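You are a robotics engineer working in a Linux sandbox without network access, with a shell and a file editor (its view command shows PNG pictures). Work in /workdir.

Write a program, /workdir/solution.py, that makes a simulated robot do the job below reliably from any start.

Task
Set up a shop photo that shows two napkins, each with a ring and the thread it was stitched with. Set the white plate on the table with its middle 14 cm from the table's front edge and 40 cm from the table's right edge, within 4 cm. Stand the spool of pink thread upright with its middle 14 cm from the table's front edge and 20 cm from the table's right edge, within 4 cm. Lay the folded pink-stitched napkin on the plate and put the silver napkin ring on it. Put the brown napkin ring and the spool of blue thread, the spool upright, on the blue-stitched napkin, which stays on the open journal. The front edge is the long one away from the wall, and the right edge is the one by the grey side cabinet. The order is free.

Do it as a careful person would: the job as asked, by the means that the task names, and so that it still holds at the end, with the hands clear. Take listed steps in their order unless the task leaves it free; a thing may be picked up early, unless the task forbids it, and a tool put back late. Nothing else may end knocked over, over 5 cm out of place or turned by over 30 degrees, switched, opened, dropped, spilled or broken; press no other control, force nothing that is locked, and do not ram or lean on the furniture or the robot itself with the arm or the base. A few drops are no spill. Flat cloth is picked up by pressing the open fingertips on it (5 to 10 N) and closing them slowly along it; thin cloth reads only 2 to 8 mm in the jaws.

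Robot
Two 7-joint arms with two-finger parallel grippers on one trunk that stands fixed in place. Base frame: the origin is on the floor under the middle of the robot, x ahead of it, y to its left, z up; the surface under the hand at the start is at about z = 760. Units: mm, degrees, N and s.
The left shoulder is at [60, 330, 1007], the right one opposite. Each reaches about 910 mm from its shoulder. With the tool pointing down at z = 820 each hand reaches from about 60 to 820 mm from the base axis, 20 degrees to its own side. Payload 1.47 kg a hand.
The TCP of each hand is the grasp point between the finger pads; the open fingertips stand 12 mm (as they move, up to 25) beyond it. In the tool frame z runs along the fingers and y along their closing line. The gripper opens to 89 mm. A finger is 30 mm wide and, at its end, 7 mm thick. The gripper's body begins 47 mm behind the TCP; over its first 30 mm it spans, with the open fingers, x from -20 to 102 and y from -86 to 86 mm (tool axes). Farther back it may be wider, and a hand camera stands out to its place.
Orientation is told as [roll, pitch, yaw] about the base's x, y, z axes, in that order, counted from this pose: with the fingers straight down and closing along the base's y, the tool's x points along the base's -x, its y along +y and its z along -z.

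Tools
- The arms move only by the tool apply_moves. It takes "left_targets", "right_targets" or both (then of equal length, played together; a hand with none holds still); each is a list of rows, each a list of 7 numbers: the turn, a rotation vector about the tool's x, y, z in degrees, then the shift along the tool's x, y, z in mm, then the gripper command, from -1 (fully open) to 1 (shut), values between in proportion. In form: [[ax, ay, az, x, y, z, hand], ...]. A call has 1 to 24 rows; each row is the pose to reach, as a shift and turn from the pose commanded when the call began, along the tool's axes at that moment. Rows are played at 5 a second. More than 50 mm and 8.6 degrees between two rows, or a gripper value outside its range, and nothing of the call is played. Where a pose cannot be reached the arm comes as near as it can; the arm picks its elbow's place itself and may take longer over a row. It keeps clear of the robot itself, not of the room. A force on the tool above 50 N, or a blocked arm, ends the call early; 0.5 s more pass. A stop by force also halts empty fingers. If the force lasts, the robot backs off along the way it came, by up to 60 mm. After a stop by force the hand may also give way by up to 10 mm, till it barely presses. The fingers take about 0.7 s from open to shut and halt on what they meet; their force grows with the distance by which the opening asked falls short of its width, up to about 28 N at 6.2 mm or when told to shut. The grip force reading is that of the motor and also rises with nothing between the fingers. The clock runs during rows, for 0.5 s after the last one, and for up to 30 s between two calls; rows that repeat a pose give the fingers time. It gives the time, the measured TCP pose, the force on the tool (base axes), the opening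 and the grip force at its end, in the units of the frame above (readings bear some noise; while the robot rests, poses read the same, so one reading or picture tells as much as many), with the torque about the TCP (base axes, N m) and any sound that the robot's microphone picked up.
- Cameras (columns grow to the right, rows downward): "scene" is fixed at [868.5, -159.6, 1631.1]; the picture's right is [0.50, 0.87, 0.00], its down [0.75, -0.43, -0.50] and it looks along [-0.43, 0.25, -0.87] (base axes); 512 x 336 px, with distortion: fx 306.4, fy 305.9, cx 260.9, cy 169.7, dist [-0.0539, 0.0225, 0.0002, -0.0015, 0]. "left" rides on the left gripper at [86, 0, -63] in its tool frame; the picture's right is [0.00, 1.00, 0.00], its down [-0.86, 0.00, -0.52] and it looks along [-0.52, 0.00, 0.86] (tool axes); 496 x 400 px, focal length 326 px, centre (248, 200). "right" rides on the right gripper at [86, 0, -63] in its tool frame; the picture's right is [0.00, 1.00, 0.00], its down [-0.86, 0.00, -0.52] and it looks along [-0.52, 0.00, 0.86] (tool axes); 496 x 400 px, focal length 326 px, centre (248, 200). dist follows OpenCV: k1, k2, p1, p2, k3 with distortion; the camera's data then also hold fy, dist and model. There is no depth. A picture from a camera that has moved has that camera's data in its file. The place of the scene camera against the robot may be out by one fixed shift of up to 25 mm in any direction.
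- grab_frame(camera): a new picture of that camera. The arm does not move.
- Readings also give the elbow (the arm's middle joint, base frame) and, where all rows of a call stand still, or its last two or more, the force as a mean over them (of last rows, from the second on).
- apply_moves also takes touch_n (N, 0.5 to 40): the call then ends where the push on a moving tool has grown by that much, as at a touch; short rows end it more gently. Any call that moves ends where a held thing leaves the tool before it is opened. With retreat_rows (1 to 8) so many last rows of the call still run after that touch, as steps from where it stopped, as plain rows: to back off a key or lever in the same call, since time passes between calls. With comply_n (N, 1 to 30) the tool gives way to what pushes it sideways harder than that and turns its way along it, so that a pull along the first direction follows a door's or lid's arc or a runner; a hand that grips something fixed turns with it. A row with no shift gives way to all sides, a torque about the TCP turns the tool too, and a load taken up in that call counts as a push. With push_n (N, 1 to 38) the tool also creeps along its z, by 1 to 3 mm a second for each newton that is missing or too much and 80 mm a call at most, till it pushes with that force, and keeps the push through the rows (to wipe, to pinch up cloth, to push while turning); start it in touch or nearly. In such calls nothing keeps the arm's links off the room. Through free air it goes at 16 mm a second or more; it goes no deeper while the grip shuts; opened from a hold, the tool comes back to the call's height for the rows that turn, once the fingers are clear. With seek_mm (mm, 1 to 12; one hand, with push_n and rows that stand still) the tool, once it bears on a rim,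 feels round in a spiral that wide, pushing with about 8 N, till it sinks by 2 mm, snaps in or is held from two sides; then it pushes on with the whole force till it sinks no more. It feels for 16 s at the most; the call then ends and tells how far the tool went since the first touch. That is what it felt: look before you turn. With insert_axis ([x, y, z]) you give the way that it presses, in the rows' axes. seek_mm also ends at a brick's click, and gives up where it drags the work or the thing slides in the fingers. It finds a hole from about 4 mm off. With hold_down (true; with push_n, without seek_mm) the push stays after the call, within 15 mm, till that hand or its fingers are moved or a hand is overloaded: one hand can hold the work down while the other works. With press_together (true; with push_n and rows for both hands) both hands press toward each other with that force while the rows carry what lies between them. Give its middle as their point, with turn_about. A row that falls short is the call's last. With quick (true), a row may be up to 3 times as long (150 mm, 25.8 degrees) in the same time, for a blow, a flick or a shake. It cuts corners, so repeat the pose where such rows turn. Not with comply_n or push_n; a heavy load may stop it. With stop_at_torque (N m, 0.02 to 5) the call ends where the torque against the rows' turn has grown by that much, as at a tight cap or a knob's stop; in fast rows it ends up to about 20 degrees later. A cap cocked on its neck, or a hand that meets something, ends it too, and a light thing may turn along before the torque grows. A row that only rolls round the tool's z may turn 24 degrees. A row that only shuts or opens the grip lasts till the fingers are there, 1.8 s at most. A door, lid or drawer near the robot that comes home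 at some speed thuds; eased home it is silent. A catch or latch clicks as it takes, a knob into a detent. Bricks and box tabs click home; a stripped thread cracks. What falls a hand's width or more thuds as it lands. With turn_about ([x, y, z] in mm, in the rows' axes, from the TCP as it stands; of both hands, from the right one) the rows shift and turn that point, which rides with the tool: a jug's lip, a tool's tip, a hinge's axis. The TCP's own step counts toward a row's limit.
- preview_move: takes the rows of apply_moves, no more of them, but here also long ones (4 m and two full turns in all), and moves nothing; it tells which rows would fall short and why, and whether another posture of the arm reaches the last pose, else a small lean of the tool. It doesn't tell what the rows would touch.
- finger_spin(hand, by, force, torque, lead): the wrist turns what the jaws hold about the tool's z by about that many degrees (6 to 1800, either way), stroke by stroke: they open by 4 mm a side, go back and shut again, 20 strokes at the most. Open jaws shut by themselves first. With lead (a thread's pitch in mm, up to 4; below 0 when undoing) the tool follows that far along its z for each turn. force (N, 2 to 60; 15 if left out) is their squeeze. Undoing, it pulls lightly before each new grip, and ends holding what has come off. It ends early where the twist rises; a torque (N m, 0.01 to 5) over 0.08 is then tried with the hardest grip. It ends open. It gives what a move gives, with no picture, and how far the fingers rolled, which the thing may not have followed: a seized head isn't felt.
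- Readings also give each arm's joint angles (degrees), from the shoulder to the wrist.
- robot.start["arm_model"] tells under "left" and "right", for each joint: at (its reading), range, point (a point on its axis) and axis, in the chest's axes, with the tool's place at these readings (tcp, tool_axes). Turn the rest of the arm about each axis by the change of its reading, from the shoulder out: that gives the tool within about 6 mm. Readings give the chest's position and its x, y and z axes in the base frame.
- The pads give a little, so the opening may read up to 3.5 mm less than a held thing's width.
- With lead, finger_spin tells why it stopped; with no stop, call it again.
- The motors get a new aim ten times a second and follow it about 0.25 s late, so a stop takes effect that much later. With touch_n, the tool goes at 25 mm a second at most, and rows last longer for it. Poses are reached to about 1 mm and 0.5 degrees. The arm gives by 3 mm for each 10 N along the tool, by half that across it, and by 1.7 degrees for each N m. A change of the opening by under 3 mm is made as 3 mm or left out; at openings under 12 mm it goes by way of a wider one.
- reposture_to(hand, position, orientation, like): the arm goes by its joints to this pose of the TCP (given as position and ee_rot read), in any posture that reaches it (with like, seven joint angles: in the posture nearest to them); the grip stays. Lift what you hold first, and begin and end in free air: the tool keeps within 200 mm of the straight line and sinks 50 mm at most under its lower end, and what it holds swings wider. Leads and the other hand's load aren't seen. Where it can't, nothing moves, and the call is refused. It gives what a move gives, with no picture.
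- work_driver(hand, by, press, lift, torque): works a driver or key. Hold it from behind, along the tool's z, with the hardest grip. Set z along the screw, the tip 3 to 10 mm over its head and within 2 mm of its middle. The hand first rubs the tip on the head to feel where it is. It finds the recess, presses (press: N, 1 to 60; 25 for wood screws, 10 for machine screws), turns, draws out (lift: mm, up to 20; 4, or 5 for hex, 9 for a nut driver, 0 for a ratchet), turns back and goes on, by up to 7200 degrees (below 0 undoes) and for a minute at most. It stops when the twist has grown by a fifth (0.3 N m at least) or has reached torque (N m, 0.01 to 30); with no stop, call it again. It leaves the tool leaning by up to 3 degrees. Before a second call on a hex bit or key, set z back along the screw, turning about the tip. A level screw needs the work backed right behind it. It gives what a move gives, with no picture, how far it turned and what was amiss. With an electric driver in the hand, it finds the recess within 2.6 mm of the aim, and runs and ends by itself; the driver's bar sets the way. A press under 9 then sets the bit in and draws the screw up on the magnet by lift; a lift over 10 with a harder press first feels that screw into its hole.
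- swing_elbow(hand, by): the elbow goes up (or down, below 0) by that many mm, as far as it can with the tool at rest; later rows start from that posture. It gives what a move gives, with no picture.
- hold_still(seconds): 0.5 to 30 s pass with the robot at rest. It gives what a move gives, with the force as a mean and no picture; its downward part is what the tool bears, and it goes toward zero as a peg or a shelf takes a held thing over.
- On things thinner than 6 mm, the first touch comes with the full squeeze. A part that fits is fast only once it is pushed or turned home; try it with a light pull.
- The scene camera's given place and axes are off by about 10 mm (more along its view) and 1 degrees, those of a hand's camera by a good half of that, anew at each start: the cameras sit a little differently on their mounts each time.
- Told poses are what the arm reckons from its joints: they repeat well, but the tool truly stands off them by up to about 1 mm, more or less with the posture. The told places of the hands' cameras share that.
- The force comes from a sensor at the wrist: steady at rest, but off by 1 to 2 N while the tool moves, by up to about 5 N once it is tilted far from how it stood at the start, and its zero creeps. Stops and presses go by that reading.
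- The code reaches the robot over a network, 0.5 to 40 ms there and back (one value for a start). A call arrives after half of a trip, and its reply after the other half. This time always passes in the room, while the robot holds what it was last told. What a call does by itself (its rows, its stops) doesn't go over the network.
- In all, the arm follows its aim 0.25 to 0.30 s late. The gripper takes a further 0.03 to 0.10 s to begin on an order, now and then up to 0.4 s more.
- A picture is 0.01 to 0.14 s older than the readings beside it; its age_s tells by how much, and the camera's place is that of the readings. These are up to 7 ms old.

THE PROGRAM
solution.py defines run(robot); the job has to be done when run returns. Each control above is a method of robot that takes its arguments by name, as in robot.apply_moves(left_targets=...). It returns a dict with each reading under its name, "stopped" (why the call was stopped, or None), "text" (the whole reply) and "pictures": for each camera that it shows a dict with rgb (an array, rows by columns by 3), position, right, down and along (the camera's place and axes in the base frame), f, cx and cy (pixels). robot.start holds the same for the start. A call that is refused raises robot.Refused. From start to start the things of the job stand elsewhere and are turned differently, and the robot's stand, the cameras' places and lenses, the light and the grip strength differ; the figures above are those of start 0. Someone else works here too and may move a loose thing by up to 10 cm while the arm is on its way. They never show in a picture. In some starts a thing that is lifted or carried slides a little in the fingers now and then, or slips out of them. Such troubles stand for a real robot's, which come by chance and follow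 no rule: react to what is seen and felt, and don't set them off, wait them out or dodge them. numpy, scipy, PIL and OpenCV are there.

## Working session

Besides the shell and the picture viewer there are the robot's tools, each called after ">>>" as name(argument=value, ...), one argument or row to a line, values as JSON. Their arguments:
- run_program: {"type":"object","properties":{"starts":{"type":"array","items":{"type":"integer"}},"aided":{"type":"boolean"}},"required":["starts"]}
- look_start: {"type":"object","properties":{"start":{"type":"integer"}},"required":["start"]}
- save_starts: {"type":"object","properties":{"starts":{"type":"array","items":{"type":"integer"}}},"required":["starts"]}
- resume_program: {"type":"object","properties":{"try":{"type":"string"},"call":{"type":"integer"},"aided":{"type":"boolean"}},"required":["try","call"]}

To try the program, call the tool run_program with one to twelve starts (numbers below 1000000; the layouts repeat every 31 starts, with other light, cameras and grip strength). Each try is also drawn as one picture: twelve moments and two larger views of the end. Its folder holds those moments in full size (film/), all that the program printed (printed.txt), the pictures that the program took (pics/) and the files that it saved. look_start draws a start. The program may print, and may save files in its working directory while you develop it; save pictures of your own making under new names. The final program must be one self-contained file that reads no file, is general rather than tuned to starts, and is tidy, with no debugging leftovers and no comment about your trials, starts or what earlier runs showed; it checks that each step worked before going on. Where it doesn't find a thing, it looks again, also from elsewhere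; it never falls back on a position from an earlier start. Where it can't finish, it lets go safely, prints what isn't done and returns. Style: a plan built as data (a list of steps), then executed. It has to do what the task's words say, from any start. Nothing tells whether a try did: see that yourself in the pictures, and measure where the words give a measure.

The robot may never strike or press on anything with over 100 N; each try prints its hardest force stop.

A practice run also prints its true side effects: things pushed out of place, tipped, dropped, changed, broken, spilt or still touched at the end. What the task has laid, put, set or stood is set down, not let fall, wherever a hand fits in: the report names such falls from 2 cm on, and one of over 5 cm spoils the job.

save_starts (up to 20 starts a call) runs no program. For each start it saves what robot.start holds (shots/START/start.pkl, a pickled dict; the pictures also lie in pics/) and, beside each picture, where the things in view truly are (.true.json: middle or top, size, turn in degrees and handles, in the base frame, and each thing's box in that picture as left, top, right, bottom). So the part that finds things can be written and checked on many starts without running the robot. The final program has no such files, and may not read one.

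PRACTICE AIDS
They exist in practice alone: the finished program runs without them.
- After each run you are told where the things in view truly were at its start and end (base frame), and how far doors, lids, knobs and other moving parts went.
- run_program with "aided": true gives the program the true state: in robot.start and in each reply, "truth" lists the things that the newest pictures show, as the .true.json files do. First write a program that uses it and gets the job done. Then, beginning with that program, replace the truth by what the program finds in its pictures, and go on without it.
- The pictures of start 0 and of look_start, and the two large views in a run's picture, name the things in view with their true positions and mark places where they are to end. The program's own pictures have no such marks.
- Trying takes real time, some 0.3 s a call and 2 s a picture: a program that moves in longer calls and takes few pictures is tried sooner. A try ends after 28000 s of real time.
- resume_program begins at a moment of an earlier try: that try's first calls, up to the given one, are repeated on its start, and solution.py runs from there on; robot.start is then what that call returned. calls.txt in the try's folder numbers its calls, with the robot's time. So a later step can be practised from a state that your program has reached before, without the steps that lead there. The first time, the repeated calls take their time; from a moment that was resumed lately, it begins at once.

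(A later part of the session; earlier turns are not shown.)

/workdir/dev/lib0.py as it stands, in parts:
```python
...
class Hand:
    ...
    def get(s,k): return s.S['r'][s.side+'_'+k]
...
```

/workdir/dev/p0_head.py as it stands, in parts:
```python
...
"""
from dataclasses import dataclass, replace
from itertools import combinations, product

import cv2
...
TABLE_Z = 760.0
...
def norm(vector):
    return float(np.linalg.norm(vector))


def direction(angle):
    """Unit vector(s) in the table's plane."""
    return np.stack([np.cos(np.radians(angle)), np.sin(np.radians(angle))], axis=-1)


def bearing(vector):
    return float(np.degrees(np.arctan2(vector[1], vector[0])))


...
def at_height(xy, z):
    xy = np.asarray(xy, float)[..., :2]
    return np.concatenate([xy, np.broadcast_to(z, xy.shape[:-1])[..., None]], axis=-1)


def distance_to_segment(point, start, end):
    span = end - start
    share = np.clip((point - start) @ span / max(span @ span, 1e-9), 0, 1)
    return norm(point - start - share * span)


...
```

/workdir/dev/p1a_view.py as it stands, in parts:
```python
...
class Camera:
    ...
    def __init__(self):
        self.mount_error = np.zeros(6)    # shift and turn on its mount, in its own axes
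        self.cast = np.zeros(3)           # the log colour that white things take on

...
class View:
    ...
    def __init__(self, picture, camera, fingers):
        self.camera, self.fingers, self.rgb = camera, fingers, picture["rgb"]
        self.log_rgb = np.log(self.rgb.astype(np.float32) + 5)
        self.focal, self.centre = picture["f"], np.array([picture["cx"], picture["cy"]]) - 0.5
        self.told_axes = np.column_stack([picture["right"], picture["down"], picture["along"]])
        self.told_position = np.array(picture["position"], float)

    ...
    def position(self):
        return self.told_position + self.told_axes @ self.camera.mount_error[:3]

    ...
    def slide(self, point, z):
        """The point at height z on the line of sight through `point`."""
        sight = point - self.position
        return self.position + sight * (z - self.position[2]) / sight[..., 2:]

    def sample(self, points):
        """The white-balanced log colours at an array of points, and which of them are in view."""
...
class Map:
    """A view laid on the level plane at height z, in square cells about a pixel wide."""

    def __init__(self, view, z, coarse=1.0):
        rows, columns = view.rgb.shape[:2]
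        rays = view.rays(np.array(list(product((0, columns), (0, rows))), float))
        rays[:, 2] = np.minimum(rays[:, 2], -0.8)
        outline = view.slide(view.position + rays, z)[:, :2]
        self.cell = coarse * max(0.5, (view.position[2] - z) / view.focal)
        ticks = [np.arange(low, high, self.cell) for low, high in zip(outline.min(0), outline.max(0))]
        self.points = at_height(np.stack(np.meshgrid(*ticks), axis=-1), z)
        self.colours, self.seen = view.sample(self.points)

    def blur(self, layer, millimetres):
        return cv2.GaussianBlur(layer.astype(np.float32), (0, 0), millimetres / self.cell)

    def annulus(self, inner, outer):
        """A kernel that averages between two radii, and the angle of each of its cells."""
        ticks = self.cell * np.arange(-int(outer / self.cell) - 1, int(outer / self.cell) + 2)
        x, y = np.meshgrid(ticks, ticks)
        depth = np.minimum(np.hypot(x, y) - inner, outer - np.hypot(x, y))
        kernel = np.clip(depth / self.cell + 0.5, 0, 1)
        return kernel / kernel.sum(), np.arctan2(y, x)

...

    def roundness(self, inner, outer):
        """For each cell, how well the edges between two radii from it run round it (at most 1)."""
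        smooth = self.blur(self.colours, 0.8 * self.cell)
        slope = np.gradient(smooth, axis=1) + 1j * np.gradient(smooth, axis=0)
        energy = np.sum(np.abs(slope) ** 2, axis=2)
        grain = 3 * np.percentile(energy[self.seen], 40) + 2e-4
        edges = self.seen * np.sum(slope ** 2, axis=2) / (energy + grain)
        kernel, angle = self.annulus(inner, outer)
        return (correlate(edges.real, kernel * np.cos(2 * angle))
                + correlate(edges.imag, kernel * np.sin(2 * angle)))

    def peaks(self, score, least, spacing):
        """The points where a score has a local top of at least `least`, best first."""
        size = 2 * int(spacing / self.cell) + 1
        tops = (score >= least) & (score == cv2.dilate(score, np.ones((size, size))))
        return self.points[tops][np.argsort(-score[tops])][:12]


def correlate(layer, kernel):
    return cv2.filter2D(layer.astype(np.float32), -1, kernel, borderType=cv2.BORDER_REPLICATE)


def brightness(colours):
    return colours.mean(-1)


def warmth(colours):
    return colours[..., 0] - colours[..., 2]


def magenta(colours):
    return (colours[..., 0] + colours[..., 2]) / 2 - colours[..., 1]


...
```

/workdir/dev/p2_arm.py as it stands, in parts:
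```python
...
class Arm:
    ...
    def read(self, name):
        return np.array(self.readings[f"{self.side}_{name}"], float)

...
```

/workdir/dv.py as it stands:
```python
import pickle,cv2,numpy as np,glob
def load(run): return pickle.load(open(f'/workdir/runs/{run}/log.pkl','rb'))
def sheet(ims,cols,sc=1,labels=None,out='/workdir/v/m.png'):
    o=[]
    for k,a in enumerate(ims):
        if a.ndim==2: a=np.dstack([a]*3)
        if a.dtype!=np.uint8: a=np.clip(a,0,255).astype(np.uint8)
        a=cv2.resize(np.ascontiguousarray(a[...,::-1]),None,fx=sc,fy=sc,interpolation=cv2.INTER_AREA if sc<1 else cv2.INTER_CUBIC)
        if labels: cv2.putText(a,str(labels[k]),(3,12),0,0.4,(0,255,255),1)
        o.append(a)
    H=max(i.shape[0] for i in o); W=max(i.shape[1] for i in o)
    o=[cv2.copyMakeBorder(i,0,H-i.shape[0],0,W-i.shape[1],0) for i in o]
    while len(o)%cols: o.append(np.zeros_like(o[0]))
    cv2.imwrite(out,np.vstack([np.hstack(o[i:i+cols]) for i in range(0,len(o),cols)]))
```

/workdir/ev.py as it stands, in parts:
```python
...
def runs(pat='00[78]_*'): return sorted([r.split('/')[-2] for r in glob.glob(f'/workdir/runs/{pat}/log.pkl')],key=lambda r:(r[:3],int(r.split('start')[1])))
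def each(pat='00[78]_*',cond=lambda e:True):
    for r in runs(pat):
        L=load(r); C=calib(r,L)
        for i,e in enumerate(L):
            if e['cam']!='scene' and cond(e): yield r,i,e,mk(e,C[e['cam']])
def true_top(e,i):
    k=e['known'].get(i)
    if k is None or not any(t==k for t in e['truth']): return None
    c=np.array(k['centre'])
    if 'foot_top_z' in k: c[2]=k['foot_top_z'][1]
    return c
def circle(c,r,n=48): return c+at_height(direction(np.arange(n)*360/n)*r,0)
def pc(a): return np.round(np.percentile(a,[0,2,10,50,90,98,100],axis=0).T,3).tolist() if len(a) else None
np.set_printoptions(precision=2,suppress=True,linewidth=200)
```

View /workdir/v/m.png

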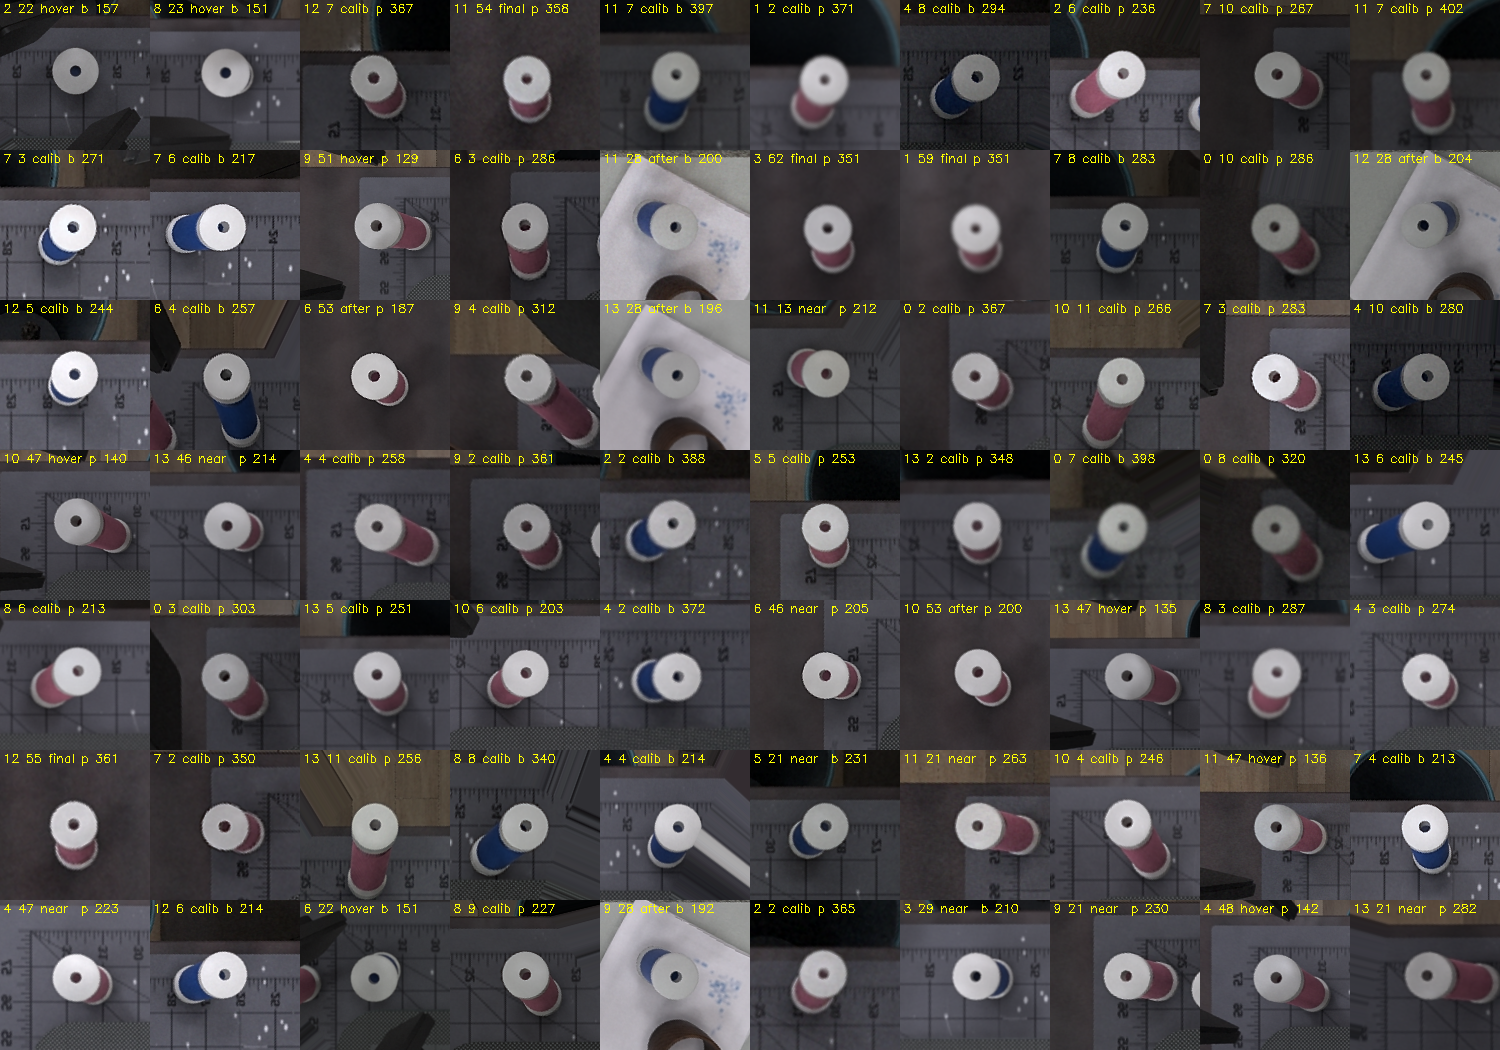

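```bash
cd /workdir && cat > t3.py <<'E'
from ev import *
from collections import defaultdict
S=defaultdict(list)
def polar_round(v,c,bands):
    # radial share of the gradient on given bands, per direction
    pass
for r,i,e,v in each(cond=lambda e:e['tag'].split()[0] in ('near','hover','after')):
    k=e['tag'].split()[1]
    if k not in ('brown','silver','pink','blue'): continue
    c=true_top(e,k)
    if c is None or v.sample(circle(c,23))[1].mean()<.95: continue
    M=Map(v,c[2]); d=np.linalg.norm(M.points-c,axis=2)
    j=np.unravel_index(d.argmin(),d.shape); w=int(50/M.cell); sl=(slice(max(j[0]-w,0),j[0]+w),slice(max(j[1]-w,0),j[1]+w))
    M.points,M.colours,M.seen=M.points[sl],M.colours[sl],M.seen[sl]; d=d[sl]
    bands=[(19,23)] if k in('brown','silver') else [(13,15),(2.2,4.2)]
    best=[]
    dzs=np.arange(-24,25,2)
    for dz in dzs:
        kk=(v.position[2]-c[2])/(v.position[2]-c[2]-dz)
        s=np.mean([M.roundness(a*kk,b*kk) for a,b in bands],axis=0); s=np.where(d<15,s,-1); j=np.unravel_index(s.argmax(),s.shape); best.append((s[j],dz,norm((v.slide(M.points[j],c[2]+dz)-c)[:2])))
    b=max(best); b0=best[12]
    S[(e['tag'].split()[0],k,'cloth' if c[2]-(28 if k in('brown','silver') else 43)>765 else 'table')].append([*b,b0[0],b0[2]])
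for k in sorted(S):
    print(k,len(S[k]))
    for n,x in zip(('score','dz','err','score0','err0'),pc(S[k])): print('   ',n,x)
E
time python t3.py
```

```text
('after', 'blue', 'cloth') 13
    score [0.735, 0.738, 0.752, 0.794, 0.811, 0.816, 0.818]
    dz [-8.0, -7.04, -3.6, -2.0, 0.0, 0.0, 0.0]
    err [0.555, 0.659, 1.021, 1.672, 2.963, 3.534, 3.646]
    score0 [0.732, 0.732, 0.739, 0.792, 0.811, 0.816, 0.818]
    err0 [0.505, 0.512, 0.579, 1.45, 2.03, 2.736, 2.939]
('after', 'brown', 'cloth') 14
    score [0.821, 0.822, 0.833, 0.878, 0.904, 0.908, 0.908]
    dz [0.0, 0.0, 0.6, 2.0, 4.0, 6.96, 8.0]
    err [0.13, 0.24, 0.703, 1.976, 3.143, 3.643, 3.788]
    score0 [0.809, 0.813, 0.829, 0.871, 0.899, 0.904, 0.904]
    err0 [0.13, 0.242, 0.631, 1.124, 2.229, 2.661, 2.773]
('after', 'pink', 'table') 13
    score [0.885, 0.898, 0.938, 0.96, 0.975, 0.976, 0.976]
    dz [-4.0, -4.0, -3.6, -2.0, 1.6, 3.52, 4.0]
    err [0.572, 0.577, 0.633, 1.376, 2.742, 2.856, 2.879]
    score0 [0.872, 0.888, 0.936, 0.96, 0.973, 0.975, 0.975]
    err0 [0.594, 0.608, 0.672, 1.053, 2.432, 2.555, 2.58]
('after', 'silver', 'cloth') 13
    score [0.524, 0.532, 0.559, 0.599, 0.603, 0.661, 0.68]
    dz [-4.0, -3.52, -2.0, 0.0, 3.6, 5.52, 6.0]
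    err [0.427, 0.429, 0.458, 1.53, 2.777, 3.141, 3.24]
    score0 [0.506, 0.519, 0.558, 0.587, 0.599, 0.66, 0.68]
    err0 [0.427, 0.429, 0.468, 1.225, 2.35, 2.6, 2.649]
('hover', 'blue', 'table') 16
    score [0.827, 0.834, 0.853, 0.9, 0.937, 0.952, 0.958]
    dz [-4.0, -4.0, -4.0, -2.0, 0.0, 1.4, 2.0]
    err [0.418, 0.509, 0.746, 1.45, 2.574, 2.766, 2.781]
    score0 [0.804, 0.809, 0.824, 0.886, 0.924, 0.931, 0.933]
    err0 [0.142, 0.275, 0.667, 1.65, 2.314, 2.638, 2.749]
('hover', 'brown', 'table') 15
    score [0.721, 0.725, 0.739, 0.82, 0.852, 0.855, 0.856]
    dz [-6.0, -5.44, -4.0, -2.0, -2.0, -0.56, 0.0]
    err [0.063, 0.136, 0.4, 1.068, 2.627, 3.144, 3.341]
    score0 [0.678, 0.682, 0.71, 0.792, 0.842, 0.845, 0.846]
    err0 [0.27, 0.294, 0.422, 1.068, 2.437, 2.719, 2.742]
('hover', 'pink', 'table') 14
    score [0.805, 0.805, 0.815, 0.878, 0.92, 0.951, 0.962]
    dz [-4.0, -3.48, -2.0, -2.0, -0.6, 1.48, 2.0]
    err [0.075, 0.195, 0.592, 1.481, 3.079, 3.61, 3.772]
    score0 [0.789, 0.793, 0.813, 0.858, 0.909, 0.922, 0.926]
    err0 [0.364, 0.365, 0.384, 1.155, 2.343, 2.816, 2.911]
('hover', 'silver', 'table') 14
    score [0.749, 0.767, 0.819, 0.84, 0.856, 0.873, 0.878]
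    dz [-6.0, -4.96, -2.0, 0.0, 0.0, 1.48, 2.0]
    err [0.219, 0.383, 0.921, 1.569, 2.562, 3.594, 3.936]
    score0 [0.749, 0.757, 0.785, 0.834, 0.854, 0.873, 0.878]
    err0 [0.219, 0.272, 0.553, 1.621, 2.477, 2.587, 2.618]
('near', 'blue', 'table') 14
    score [0.919, 0.922, 0.933, 0.953, 0.966, 0.972, 0.974]
    dz [-6.0, -5.48, -3.4, -2.0, -0.6, 2.96, 4.0]
    err [0.107, 0.201, 0.551, 0.947, 2.719, 3.344, 3.504]
    score0 [0.911, 0.912, 0.919, 0.947, 0.966, 0.967, 0.968]
    err0 [0.245, 0.254, 0.334, 1.041, 2.052, 2.901, 3.146]
('near', 'brown', 'table') 15
    score [0.731, 0.754, 0.815, 0.856, 0.877, 0.893, 0.898]
    dz [-8.0, -7.44, -5.2, -4.0, -2.0, -2.0, -2.0]
    err [0.169, 0.195, 0.268, 1.266, 3.032, 3.162, 3.175]
    score0 [0.72, 0.737, 0.784, 0.848, 0.867, 0.882, 0.887]
    err0 [0.161, 0.255, 0.5, 1.095, 1.792, 1.894, 1.907]
('near', 'pink', 'table') 13
    score [0.922, 0.928, 0.945, 0.959, 0.968, 0.971, 0.972]
    dz [-6.0, -5.52, -4.0, -4.0, -0.4, 0.0, 0.0]
    err [0.598, 0.679, 0.952, 1.514, 2.541, 3.04, 3.153]
    score0 [0.905, 0.91, 0.927, 0.956, 0.968, 0.971, 0.972]
    err0 [0.339, 0.35, 0.455, 1.247, 1.978, 2.428, 2.568]
('near', 'silver', 'table') 13
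    score [0.84, 0.845, 0.863, 0.885, 0.9, 0.902, 0.902]
    dz [-20.0, -17.12, -7.6, -2.0, 0.0, 1.52, 2.0]
    err [0.315, 0.329, 0.391, 1.029, 2.905, 3.972, 4.275]
    score0 [0.818, 0.823, 0.842, 0.884, 0.899, 0.902, 0.902]
    err0 [0.262, 0.275, 0.345, 1.324, 2.275, 2.399, 2.411]
real	0m37.616s
user	0m37.757s
sys	0m0.413s
```

```bash
cd /workdir && cat > t2.py <<'E'
from ev import *
import random
ims=[];lab=[]
random.seed(2)
for r,i,e,v in each(cond=lambda e:e['tag'].split()[0] in ('survey','bnap','pnap','after','final','calib','plate')):
    p=np.array(e['known']['pnap']['centre'])
    for k in ('pnap','bnap','box'):
        if k=='box':
            if 'bnap' not in e['known']: continue
            c=np.array(e['known']['bnap']['centre'])+[-62,251,0]
        else: c=true_top(e,k)
        if c is None or v.sample(circle(c,70))[1].mean()<(.6 if k=='box' else .9): continue
        t=np.arange(-110,110,1.05); P=at_height(np.stack(np.meshgrid(c[0]+t,c[1]+t),-1),c[2])
        col,seen=v.sample(P); ims.append((np.exp(col)-5)*seen[...,None]); lab.append(f"{r[9:]} {i} {e['tag'][:8]} {k} {norm(c-v.position):.0f}")
s=sum([random.sample([j for j in range(len(ims)) if lab[j].split()[-2]==k],n) for k,n in (('pnap',20),('bnap',12),('box',8))],[])
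sheet([ims[j] for j in s],8,1,[lab[j] for j in s]); print(len(ims))
E
python t2.py
```

```text
Traceback (most recent call last):
  File "/workdir/t2.py", line 15, in <module>
    s=sum([random.sample([j for j in range(len(ims)) if lab[j].split()[-2]==k],n) for k,n in (('pnap',20),('bnap',12),('box',8))],[])
           ~~~~~~~~~~~~~^^^^^^^^^^^^^^^^^^^^^^^^^^^^^^^^^^^^^^^^^^^^^^^^^^^^^^^^^
ValueError: Sample larger than population or is negative
```

View /workdir/v/m.png

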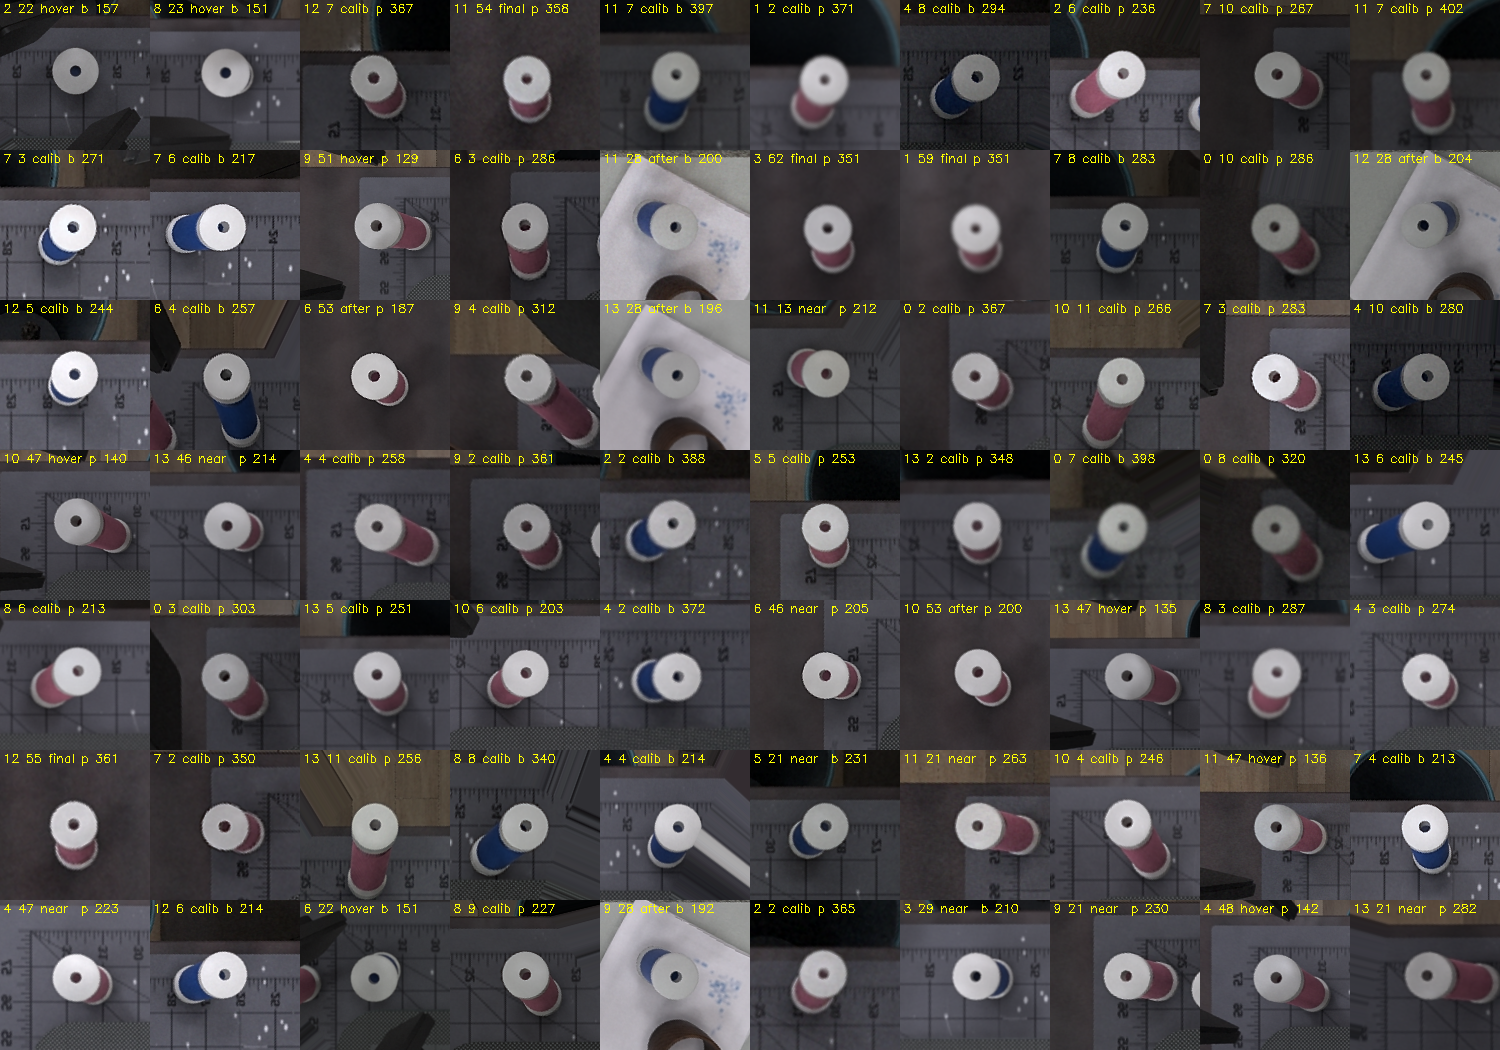

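```bash
cd /workdir && sed -i 's/(.6 if k==/(.3 if k==/; s/random.sample(\[j for j in range(len(ims)) if lab\[j\].split()\[-2\]==k\],n)/sorted([j for j in range(len(ims)) if lab[j].split()[-2]==k],key=lambda j:random.random())[:n]/' t2.py && python t2.py
```

```text
116
```

View /workdir/v/m.png

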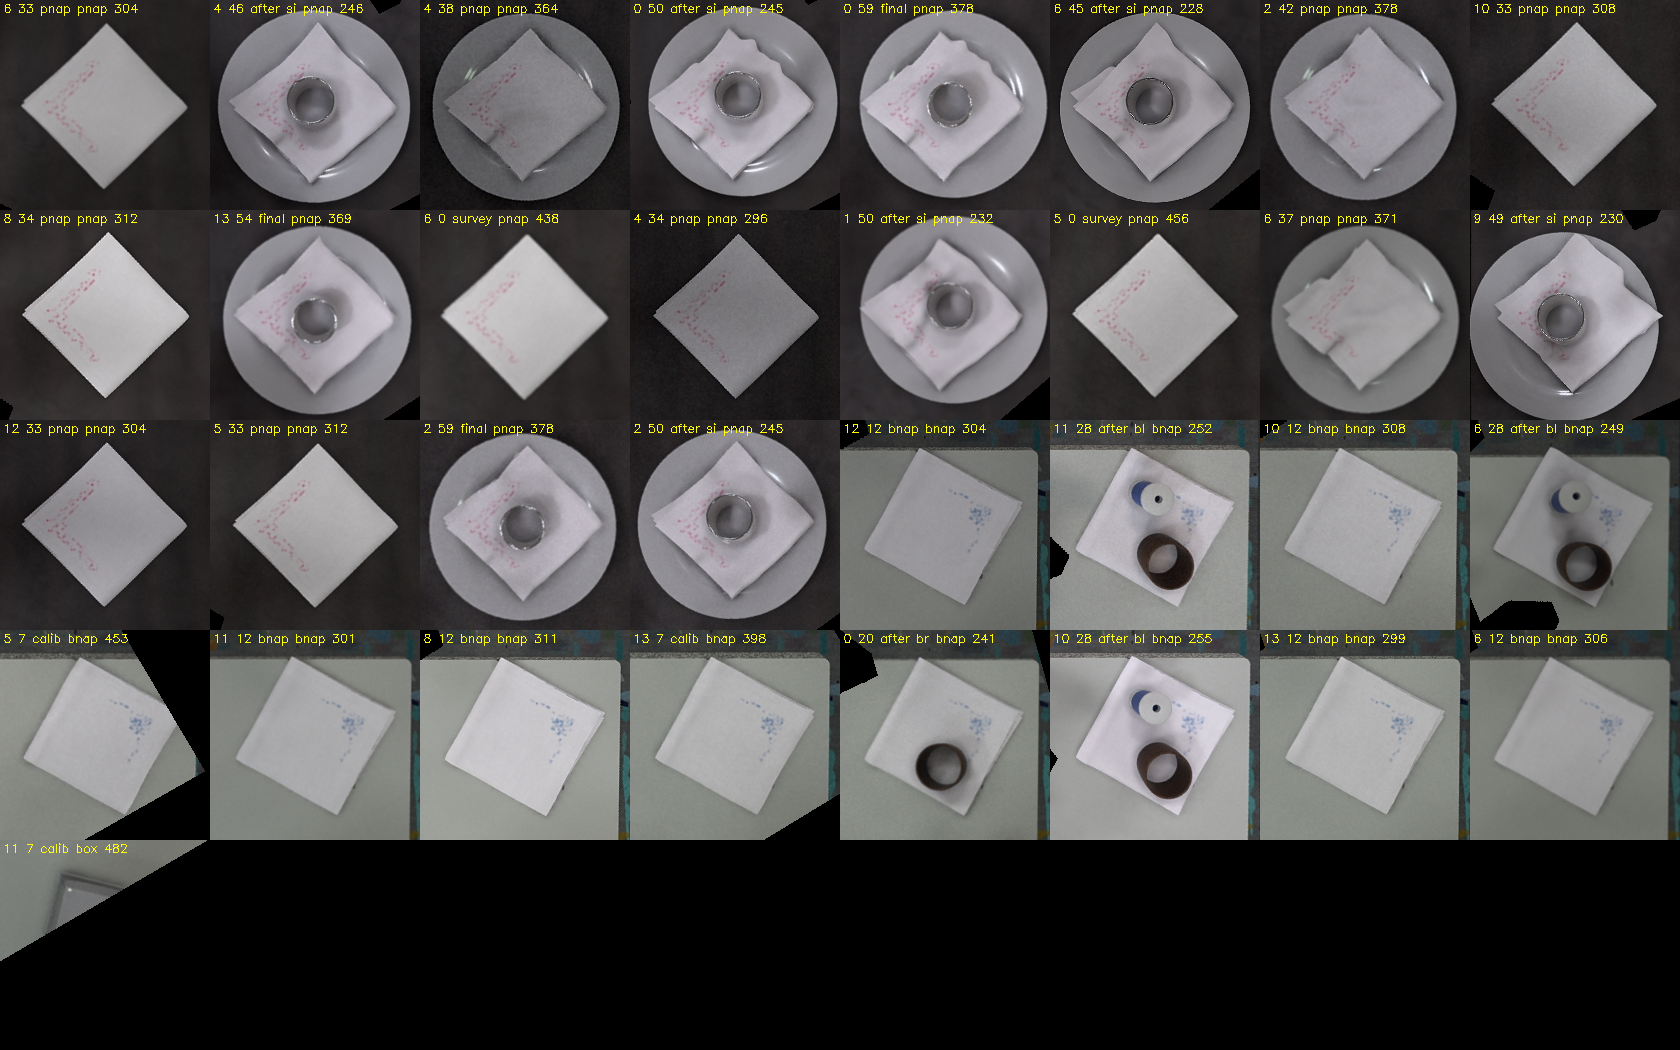

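```bash
cd /workdir && python - <<'E'
import re
s=open('dev/p0_head.py').read()
s=s.replace("from dataclasses import dataclass, replace\n","from dataclasses import dataclass\nfrom functools import cached_property, lru_cache\n")
s=s.replace('''def distance_to_segment''','''def circle(centre, radius):
    return centre + at_height(radius * direction(np.arange(0, 360, 7.5)), 0)


def distance_to_segment''')
open('dev/p0_head.py','w').write(s)
s=open('dev/p1a_view.py').read()
s=s.replace('''        self.cell = coarse * max(0.5, (view.position[2] - z) / view.focal)
''','''        self.view, self.z = view, z
        self.cell = max(finest, (view.position[2] - z) / view.focal)
''').replace("def __init__(self, view, z, coarse=1.0):","def __init__(self, view, z, finest=0.7):")
a=s.index("    def roundness"); b=s.index("    def peaks")
s=s[:a]+'''    @cached_property
    def edges(self):
        """For each cell, a complex number: how clear its edge is, at twice the edge's angle."""
        smooth = self.blur(self.colours, 0.8 * self.cell)
        slope = np.gradient(smooth, axis=1) + 1j * np.gradient(smooth, axis=0)
        energy = np.sum(np.abs(slope) ** 2, axis=2)
        grain = 3 * np.percentile(energy[self.seen], 40) + 2e-4
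        return self.seen * np.sum(slope ** 2, axis=2) / (energy + grain)

    def roundness(self, inner, outer):
        """For each cell, how well the edges between two radii from it run round it (at most 1)."""
        kernel, angle = self.annulus(inner, outer)
        return (correlate(self.edges.real, kernel * np.cos(2 * angle))
                + correlate(self.edges.imag, kernel * np.sin(2 * angle)))

'''+s[b:]
a=s.index("    def peaks"); b=s.index("def correlate")
s=s[:a]+'''    def peaks(self, score, least, spacing):
        """The cells where a score has a local top of at least `least`, best first."""
        size = 2 * int(spacing / self.cell) + 1
        tops = (score >= least) & (score == cv2.dilate(score, np.ones((size, size))))
        return sorted(zip(*np.nonzero(tops)), key=lambda cell: -score[cell])[:8]


'''+s[b:]
open('dev/p1a_view.py','w').write(s)
s=open('ev.py').read()
s=s.replace("def circle(c,r,n=48): return c+at_height(direction(np.arange(n)*360/n)*r,0)\n","")
open('ev.py','w').write(s)
E
cat > dev/p1b_find.py <<'E'
# ---------------------------------------------------------------- finding things

@lru_cache(maxsize=4)
def round_tops(view, height, bands, least):
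    """(Middle, score) of the level round tops with edges in these bands of radii, best first.

    The size at which a top shows tells how high above the table its thing stands.
    """
    chart = Map(view, TABLE_Z + height)
    levels = chart.z + np.array([0, 8, 16, 25])
    scales = (view.position[2] - chart.z) / (view.position[2] - levels)
    scores = np.array([np.mean([chart.roundness(scale * inner, scale * outer)
                                for inner, outer in bands], axis=0) for scale in scales])
    score, level = scores.max(0), levels[scores.argmax(0)]
    return [(view.slide(chart.points[cell], level[cell]), score[cell])
            for cell in chart.peaks(score, least, spacing=20)]


E
cat > t3.py <<'E'
from ev import *
from multiprocessing import Pool
cv2.setNumThreads(1)
def which(v,e,top,ks):
    for k in ks:
        q=e['known'].get(k)
        if q is None: continue
        c=np.array(q['centre']); c[2]=q['foot_top_z'][1]
        if norm(v.slide(top,c[2])-c)<16: return k,c
    return None,None
def job(r):
    out=[]
    for r,i,e,v in each(r,cond=lambda e:e['tag'].split()[0] not in ('down','shut','lift','set','push')):
        o=np.array(e['known']['pnap']['centre']) if i==0 else o
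        for top,s in round_tops(v,28,((19,23),),.38):
            k,c=which(v,e,top,('brown','silver'))
            rim,ins,out_=(np.median(v.sample(circle(top,q))[0],axis=0) for q in (20.8,12,32))
            out.append(('ring',k,r,i,e['tag'],top-[*(o[:2]-[140,660]),0],s,None if c is None else top-c,np.array([warmth(rim),brightness(rim)-brightness(out_),brightness(rim)-brightness(ins),brightness(out_),v.sample(circle(top,22))[1].mean(),norm((top-v.position)[:2])/(v.position[2]-top[2])])))
        for top,s in round_tops(v,43,((13,15),(2.2,4.2)),.4):
            k,c=which(v,e,top,('pink','blue'))
            face=np.median(v.sample(circle(top,9))[0],axis=0); hole=np.median(v.sample(circle(top-[0,0,2],1.2))[0],axis=0)-face
            tw=(v.position-top)[:2]; side=np.median(v.sample(at_height(top[:2]+12*direction(bearing(tw)+np.linspace(-25,25,9)),top[2]-30))[0],axis=0)-face
            out.append(('spool',k,r,i,e['tag'],top-[*(o[:2]-[140,660]),0],s,None if c is None else top-c,np.array([brightness(hole),warmth(hole),warmth(side),magenta(side),warmth(face),brightness(face),norm(tw)/(v.position[2]-top[2])])))
    return out
t=time.time()
with Pool(2) as p: R=sum(p.map(job,runs()),[])
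pickle.dump(R,open('v/t3.pkl','wb')); print(time.time()-t)
E
python t3.py; cat > t4.py <<'E'
from ev import *
R=pickle.load(open('v/t3.pkl','rb'))
for kind,names in (('ring','warm rim-out rim-in out seen obl'),('spool','hole holewarm sidewarm sidemag facewarm face obl')):
    for k in sorted({str(x[1]) for x in R if x[0]==kind}):
        X=[x for x in R if x[0]==kind and str(x[1])==k]; print(kind,k,len(X),'score',pc([x[6] for x in X]))
        for n,p in zip(names.split(),pc([x[8] for x in X])): print('     ',n,p)
        if k!='None': print('      err',pc([norm(x[7][:2]) for x in X]))
        else:
            for x in sorted(X,key=lambda x:-x[6])[:14]: print('   F',x[2],x[3],x[4],x[5].round(),round(float(x[6]),2),x[8])
E
python t4.py
```

```text
84.01739263534546
ring None 251 score [0.38, 0.381, 0.385, 0.416, 0.496, 0.562, 0.659]
      warm [-0.333, -0.308, -0.258, -0.065, 0.074, 0.17, 0.335]
      rim-out [-1.716, -1.557, -1.186, -0.052, 0.177, 0.8, 1.052]
      rim-in [-1.275, -1.162, -0.973, -0.026, 0.41, 0.682, 1.174]
      out [2.801, 3.109, 3.514, 4.057, 4.477, 5.221, 5.383]
      seen [0.542, 0.667, 1.0, 1.0, 1.0, 1.0, 1.0]
      obl [0.17, 0.221, 0.306, 0.469, 0.733, 1.261, 1.678]
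   F 008_start7 18 over brown [564. 324. 804.] 0.66 [0.13 0.53 0.36 3.25 1.   0.71]
   F 008_start13 18 over brown [561. 325. 804.] 0.65 [0.16 0.47 0.2  3.39 1.   0.69]
   F 008_start12 18 over brown [559. 326. 804.] 0.64 [ 0.15  0.55 -0.52  3.1   1.    0.63]
   F 008_start9 18 over brown [559. 326. 804.] 0.61 [0.17 0.44 0.28 3.1  1.   0.73]
   F 007_start1 21 near blue [477.  -9. 813.] 0.58 [-0.1  -0.09 -0.17  3.42  1.    0.22]
   F 008_start4 18 over brown [561. 326. 804.] 0.56 [ 0.13  0.57 -0.61  3.02  1.    0.64]
   F 008_start4 55 final [145. 199. 788.] 0.53 [ 0.01  0.02 -1.17  4.02  1.    0.39]
   F 008_start12 1 survey [342.  36. 788.] 0.53 [-0.07 -0.01 -0.95  4.51  1.    0.33]
   F 008_start7 7 calib [312.  54. 788.] 0.53 [-0.06  0.09 -0.93  3.73  1.    0.4 ]
   F 007_start1 51 near pink [436.  -4. 813.] 0.53 [-0.08  0.01 -0.07  3.37  1.    0.22]
   F 008_start6 2 calib [304.  73. 788.] 0.52 [-0.06  0.03 -1.    4.04  1.    0.34]
   F 008_start8 2 calib [401.  56. 788.] 0.52 [-0.08 -0.02 -0.91  4.35  1.    0.25]
   F 008_start8 55 final [141. 200. 788.] 0.52 [ 0.04  0.02 -1.08  4.06  1.    0.38]
   F 008_start6 7 calib [304.  77. 796.] 0.52 [ 0.    0.16 -0.7   3.73  1.    0.48]
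ring brown 171 score [0.38, 0.408, 0.5, 0.838, 0.889, 0.908, 0.916]
      warm [-0.013, 0.013, 0.236, 0.327, 0.377, 0.407, 0.48]
      rim-out [-1.865, -1.29, -1.182, 0.106, 0.389, 1.315, 1.495]
      rim-in [-1.229, -0.589, -0.392, 0.977, 1.565, 1.658, 1.807]
      out [3.037, 3.151, 3.331, 3.845, 5.017, 5.151, 5.286]
      seen [0.458, 0.479, 0.625, 1.0, 1.0, 1.0, 1.0]
      obl [0.073, 0.14, 0.224, 0.466, 0.931, 1.34, 1.421]
      err [0.113, 0.26, 0.506, 1.444, 2.884, 6.853, 58.617]
ring silver 132 score [0.381, 0.393, 0.47, 0.816, 0.896, 0.912, 0.934]
      warm [-0.064, -0.034, -0.02, 0.005, 0.043, 0.081, 0.157]
      rim-out [-0.944, -0.63, -0.351, 0.811, 1.219, 1.403, 1.536]
      rim-in [-0.392, -0.167, 0.045, 1.674, 2.331, 2.737, 2.867]
      out [3.207, 3.286, 3.504, 3.916, 5.18, 5.277, 5.307]
      seen [0.479, 0.513, 0.69, 1.0, 1.0, 1.0, 1.0]
      obl [0.01, 0.07, 0.207, 0.501, 0.936, 1.397, 1.479]
      err [0.126, 0.183, 0.68, 2.058, 11.868, 23.666, 27.183]
spool None 531 score [0.4, 0.401, 0.403, 0.424, 0.488, 0.562, 0.648]
      hole [-1.537, -0.871, -0.68, -0.432, 0.348, 0.617, 0.868]
      holewarm [-0.875, -0.295, -0.112, -0.003, 0.032, 0.185, 1.347]
      sidewarm [-1.137, -0.428, -0.116, 0.011, 0.158, 0.337, 1.376]
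      sidemag [-0.642, -0.111, -0.043, 0.0, 0.033, 0.087, 0.761]
      facewarm [-1.418, -0.13, -0.099, -0.072, 0.18, 0.45, 0.623]
      face [2.045, 2.306, 2.758, 4.158, 4.588, 4.911, 5.401]
      obl [0.051, 0.146, 0.261, 0.468, 0.741, 1.069, 1.407]
   F 008_start12 39 hover silver [102.  83. 828.] 0.65 [-0.58 -0.16 -0.21 -0.07  0.26  2.7   0.73]
   F 007_start3 2 calib [546.  81. 803.] 0.62 [ 0.23  0.02  0.    0.01 -0.1   4.22  0.63]
   F 008_start8 27 over blue [566. 314. 819.] 0.61 [ 0.22 -0.01  0.18  0.02 -0.03  4.7   0.32]
   F 007_start1 44 hover silver [ 59.  66. 819.] 0.59 [-0.62 -0.21 -0.21 -0.05  0.29  2.76  0.68]
   F 008_start7 7 calib [553.  75. 803.] 0.58 [ 0.54  0.04  0.   -0.01 -0.09  4.04  0.44]
   F 008_start13 2 calib [554.  76. 803.] 0.58 [ 0.59  0.05  0.01  0.   -0.11  4.22  0.45]
   F 008_start13 39 hover silver [ 45.  78. 819.] 0.58 [-0.6  -0.18 -0.19 -0.02  0.24  2.81  0.75]
   F 007_start1 26 over blue [565. 320. 803.] 0.57 [ 0.17  0.01  0.11  0.02 -0.    4.7   0.4 ]
   F 008_start6 12 bnap [567.  95. 803.] 0.57 [ 0.34  0.03  0.05 -0.04 -0.08  4.02  0.68]
   F 007_start0 2 calib [552.  76. 803.] 0.57 [ 0.62  0.02 -0.   -0.01 -0.09  4.34  0.44]
   F 008_start7 20 after brown [577. 326. 819.] 0.56 [ 0.17  0.01 -0.02  0.    0.02  4.46  0.3 ]
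   F 008_start4 27 over blue [568. 318. 819.] 0.56 [ 0.18 -0.    0.15  0.03  0.02  4.49  0.29]
   F 008_start10 2 calib [549.  75. 803.] 0.55 [ 0.47  0.03  0.01  0.   -0.1   4.36  0.56]
   F 007_start1 0 survey [-149.  581.  803.] 0.55 [-0.85  0.02 -0.01  0.02 -0.01  4.9   0.75]
spool blue 131 score [0.402, 0.432, 0.572, 0.938, 0.972, 0.978, 0.983]
      hole [-2.799, -2.59, -2.031, -1.578, -0.927, -0.597, -0.515]
      holewarm [-1.207, -0.932, -0.817, -0.447, -0.03, 0.001, 0.006]
      sidewarm [-1.335, -1.287, -1.197, -0.922, -0.401, 0.009, 0.026]
      sidemag [-0.01, -0.004, 0.014, 0.075, 0.116, 0.12, 0.125]
      facewarm [-0.028, -0.016, -0.012, -0.002, 0.012, 0.024, 0.031]
      face [4.221, 4.573, 4.893, 5.149, 5.378, 5.48, 5.519]
      obl [0.028, 0.123, 0.261, 0.45, 0.789, 1.132, 1.22]
      err [0.089, 0.133, 0.551, 1.454, 4.496, 17.765, 36.343]
spool pink 194 score [0.403, 0.486, 0.793, 0.952, 0.977, 0.984, 0.987]
      hole [-2.394, -1.901, -1.557, -1.287, -0.908, -0.51, -0.416]
      holewarm [0.001, 0.013, 0.062, 0.204, 0.273, 0.349, 0.425]
      sidewarm [-0.007, 0.219, 0.255, 0.305, 0.334, 0.345, 0.351]
      sidemag [-0.001, 0.216, 0.262, 0.311, 0.342, 0.36, 0.402]
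      facewarm [-0.029, -0.021, -0.013, -0.004, 0.014, 0.027, 0.049]
      face [4.461, 4.758, 4.913, 5.187, 5.361, 5.435, 5.504]
      obl [0.038, 0.203, 0.297, 0.492, 0.968, 1.353, 1.54]
      err [0.081, 0.241, 0.439, 1.344, 2.874, 13.422, 58.556]
```

```bash
cd /workdir && cat > t3.py <<'E'
from ev import *
from collections import defaultdict
S=defaultdict(list)
def chroma(c): return (c[...,0]-c[...,2])/2**.5+1j*(c[...,0]+c[...,2]-2*c[...,1])/6**.5
for r,i,e,v in each(cond=lambda e:e['tag'].split()[0] in ('survey','bnap','pnap','final','plate','near')):
    for k in ('pnap','bnap','plate','brown'):
        c=true_top(e,k)
        if c is None or v.sample(circle(c,50))[1].mean()<.99: continue
        if k=='plate' and norm(c[:2]-e['known']['pnap']['centre'][:2])<60: continue
        if k=='brown':
            z=chroma(np.median(v.sample(circle(c,20.8))[0],axis=0)); S[k].append([np.degrees(np.angle(z)),abs(z),0,0]); continue
        t=np.arange(-55,55,1.); P=at_height(np.stack(np.meshgrid(c[0]+t,c[1]+t),-1),c[2]); m=np.hypot(*np.meshgrid(t,t))<55
        col,seen=v.sample(P); col=cv2.GaussianBlur(col,(0,0),1.); z=chroma(col-np.median(col[m],axis=0))[m]
        top=z[np.argsort(-abs(z))[:60]]
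        S[k].append([np.degrees(np.angle(top.mean()))%360,abs(top).mean(),(abs(z)>.04).sum(),np.median(abs(z))])
for k in S:
    print(k,len(S[k]))
    for n,x in zip(('hue','strength','area','noise'),pc(S[k])): print('   ',n,x)
E
python t3.py; cat shots/0/pics/000_scene.true.json | python -c "
import json,sys
d=json.load(sys.stdin)
for t in (d if isinstance(d,list) else d.get('things',d)): print(str(t)[:200])"
```

```text
pnap 53
    hue [9.735, 40.621, 44.497, 46.677, 48.092, 49.801, 50.138]
    strength [0.051, 0.06, 0.066, 0.081, 0.097, 0.107, 0.11]
    area [143.0, 177.68, 227.0, 392.0, 530.4, 650.0, 1051.0]
    noise [0.002, 0.003, 0.003, 0.006, 0.014, 0.015, 0.019]
plate 39
    hue [202.862, 203.871, 204.529, 205.002, 205.415, 205.707, 206.091]
    strength [0.221, 0.225, 0.243, 0.265, 0.286, 0.307, 0.312]
    area [1378.0, 1450.96, 1497.2, 1552.0, 1588.6, 1623.96, 1627.0]
    noise [0.003, 0.003, 0.003, 0.004, 0.007, 0.011, 0.012]
brown 29
    hue [1.457, 2.818, 4.346, 11.646, 17.588, 19.906, 20.946]
    strength [0.14, 0.148, 0.174, 0.215, 0.288, 0.349, 0.381]
    area [0.0, 0.0, 0.0, 0.0, 0.0, 0.0, 0.0]
    noise [0.0, 0.0, 0.0, 0.0, 0.0, 0.0, 0.0]
bnap 14
    hue [175.881, 175.942, 176.13, 176.956, 177.453, 178.395, 178.701]
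    strength [0.111, 0.111, 0.113, 0.121, 0.128, 0.131, 0.132]
    area [287.0, 287.26, 289.5, 312.0, 328.6, 336.92, 339.0]
    noise [0.002, 0.002, 0.002, 0.002, 0.003, 0.004, 0.004]
{'name': 'white plate', 'centre': [339.0, 104.0, 768.0], 'size': [193.0, 193.0, 17.0], 'yaw': -72.0, 'tilt': 0, 'foot_top_z': [760.0, 777.0], 'box': [218, 123, 277, 171]}
{'name': 'table front strip', 'top': [345.0, 580.0, 760.0], 'size': [1440.0, 250.0], 'yaw': -90.0}
{'name': 'thread spool', 'centre': [521.0, -137.0, 783.0], 'size': [28.0, 28.0, 43.0], 'yaw': 76.0, 'tilt': 0, 'foot_top_z': [762.0, 805.0], 'box': [197, 217, 210, 232]}
{'name': 'thread spool', 'centre': [734.0, -164.0, 783.0], 'size': [28.0, 28.0, 43.0], 'yaw': -92.0, 'tilt': 0, 'foot_top_z': [762.0, 805.0], 'box': [223, 292, 236, 305]}
{'name': 'blue stitched napkin', 'centre': [766.0, 93.0, 785.0], 'corners': [[850.0, 68.0, 783.0], [788.0, 177.0, 786.0], [681.0, 118.0, 783.0], [740.0, 11.0, 783.0]], 'top_z': 789.0, 'own_corners': [
{'name': 'napkin ring', 'centre': [365.0, -124.0, 774.0], 'size': [46.0, 46.0, 28.0], 'yaw': 97.0, 'tilt': 0, 'foot_top_z': [760.0, 788.0], 'box': [179, 173, 195, 190]}
{'name': 'pink stitched napkin', 'centre': [345.0, 460.0, 762.0], 'corners': [[433.0, 461.0, 762.0], [345.0, 547.0, 761.0], [258.0, 460.0, 761.0], [348.0, 374.0, 765.0]], 'top_z': 766.0, 'own_corners'
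{'name': 'napkin ring', 'centre': [443.0, -83.0, 774.0], 'size': [46.0, 46.0, 28.0], 'yaw': -32.0, 'tilt': 0, 'foot_top_z': [760.0, 788.0], 'box': [201, 187, 218, 204]}
{'name': 'right clip lever', 'centre': [564.0, 20.0, 788.0], 'moves': 'turns', 'axis': [0.62, -0.79, 0.0], 'pivot': [553.0, 12.0, 792.0], 'now': -1.3, 'shut_open': [-29.0, 20.0], 'box': [244, 200, 268
{'name': 'left clip lever', 'centre': [562.0, 398.0, 788.0], 'moves': 'turns', 'axis': [-0.54, -0.84, 0.0], 'pivot': [551.0, 405.0, 792.0], 'now': -1.4, 'shut_open': [-29.0, 20.0], 'box': [353, 142, 3
{'name': 'binder clip', 'centre': [552.0, 11.0, 780.0], 'size': [49.0, 65.0, 25.0], 'yaw': -52.0, 'tilt': 1, 'foot_top_z': [767.0, 792.0], 'box': [244, 205, 268, 221]}
{'name': 'binder clip', 'centre': [549.0, 406.0, 780.0], 'size': [49.0, 65.0, 25.0], 'yaw': -123.0, 'tilt': 0, 'foot_top_z': [767.0, 792.0], 'box': [351, 148, 361, 164]}
{'name': 'napkin box lid', 'centre': [700.0, 343.0, 808.0], 'handles': [[640.0, 329.0, 805.0]], 'moves': 'turns', 'axis': [-0.24, 0.97, 0.0], 'pivot': [767.0, 360.0, 809.0], 'now': -0.0, 'shut_open': 
{'name': 'clear napkin box', 'centre': [704.0, 344.0, 795.0], 'size': [127.0, 130.0, 25.0], 'yaw': -76.0, 'tilt': 0, 'foot_top_z': [783.0, 808.0], 'box': [346, 169, 409, 228]}
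{'name': 'red stitched napkin', 'centre': [704.0, 345.0, 786.0], 'corners': [[779.0, 300.0, 787.0], [750.0, 418.0, 788.0], [630.0, 389.0, 786.0], [661.0, 271.0, 791.0]], 'top_z': 793.0, 'own_corners':
{'name': 'journal cover', 'centre': [720.0, 325.0, 776.0], 'handles': [[700.0, 425.0, 776.0]], 'moves': 'turns', 'axis': [1.0, 0.0, 0.0], 'pivot': [700.0, 225.0, 783.0], 'now': -0.0, 'shut_open': [180
```

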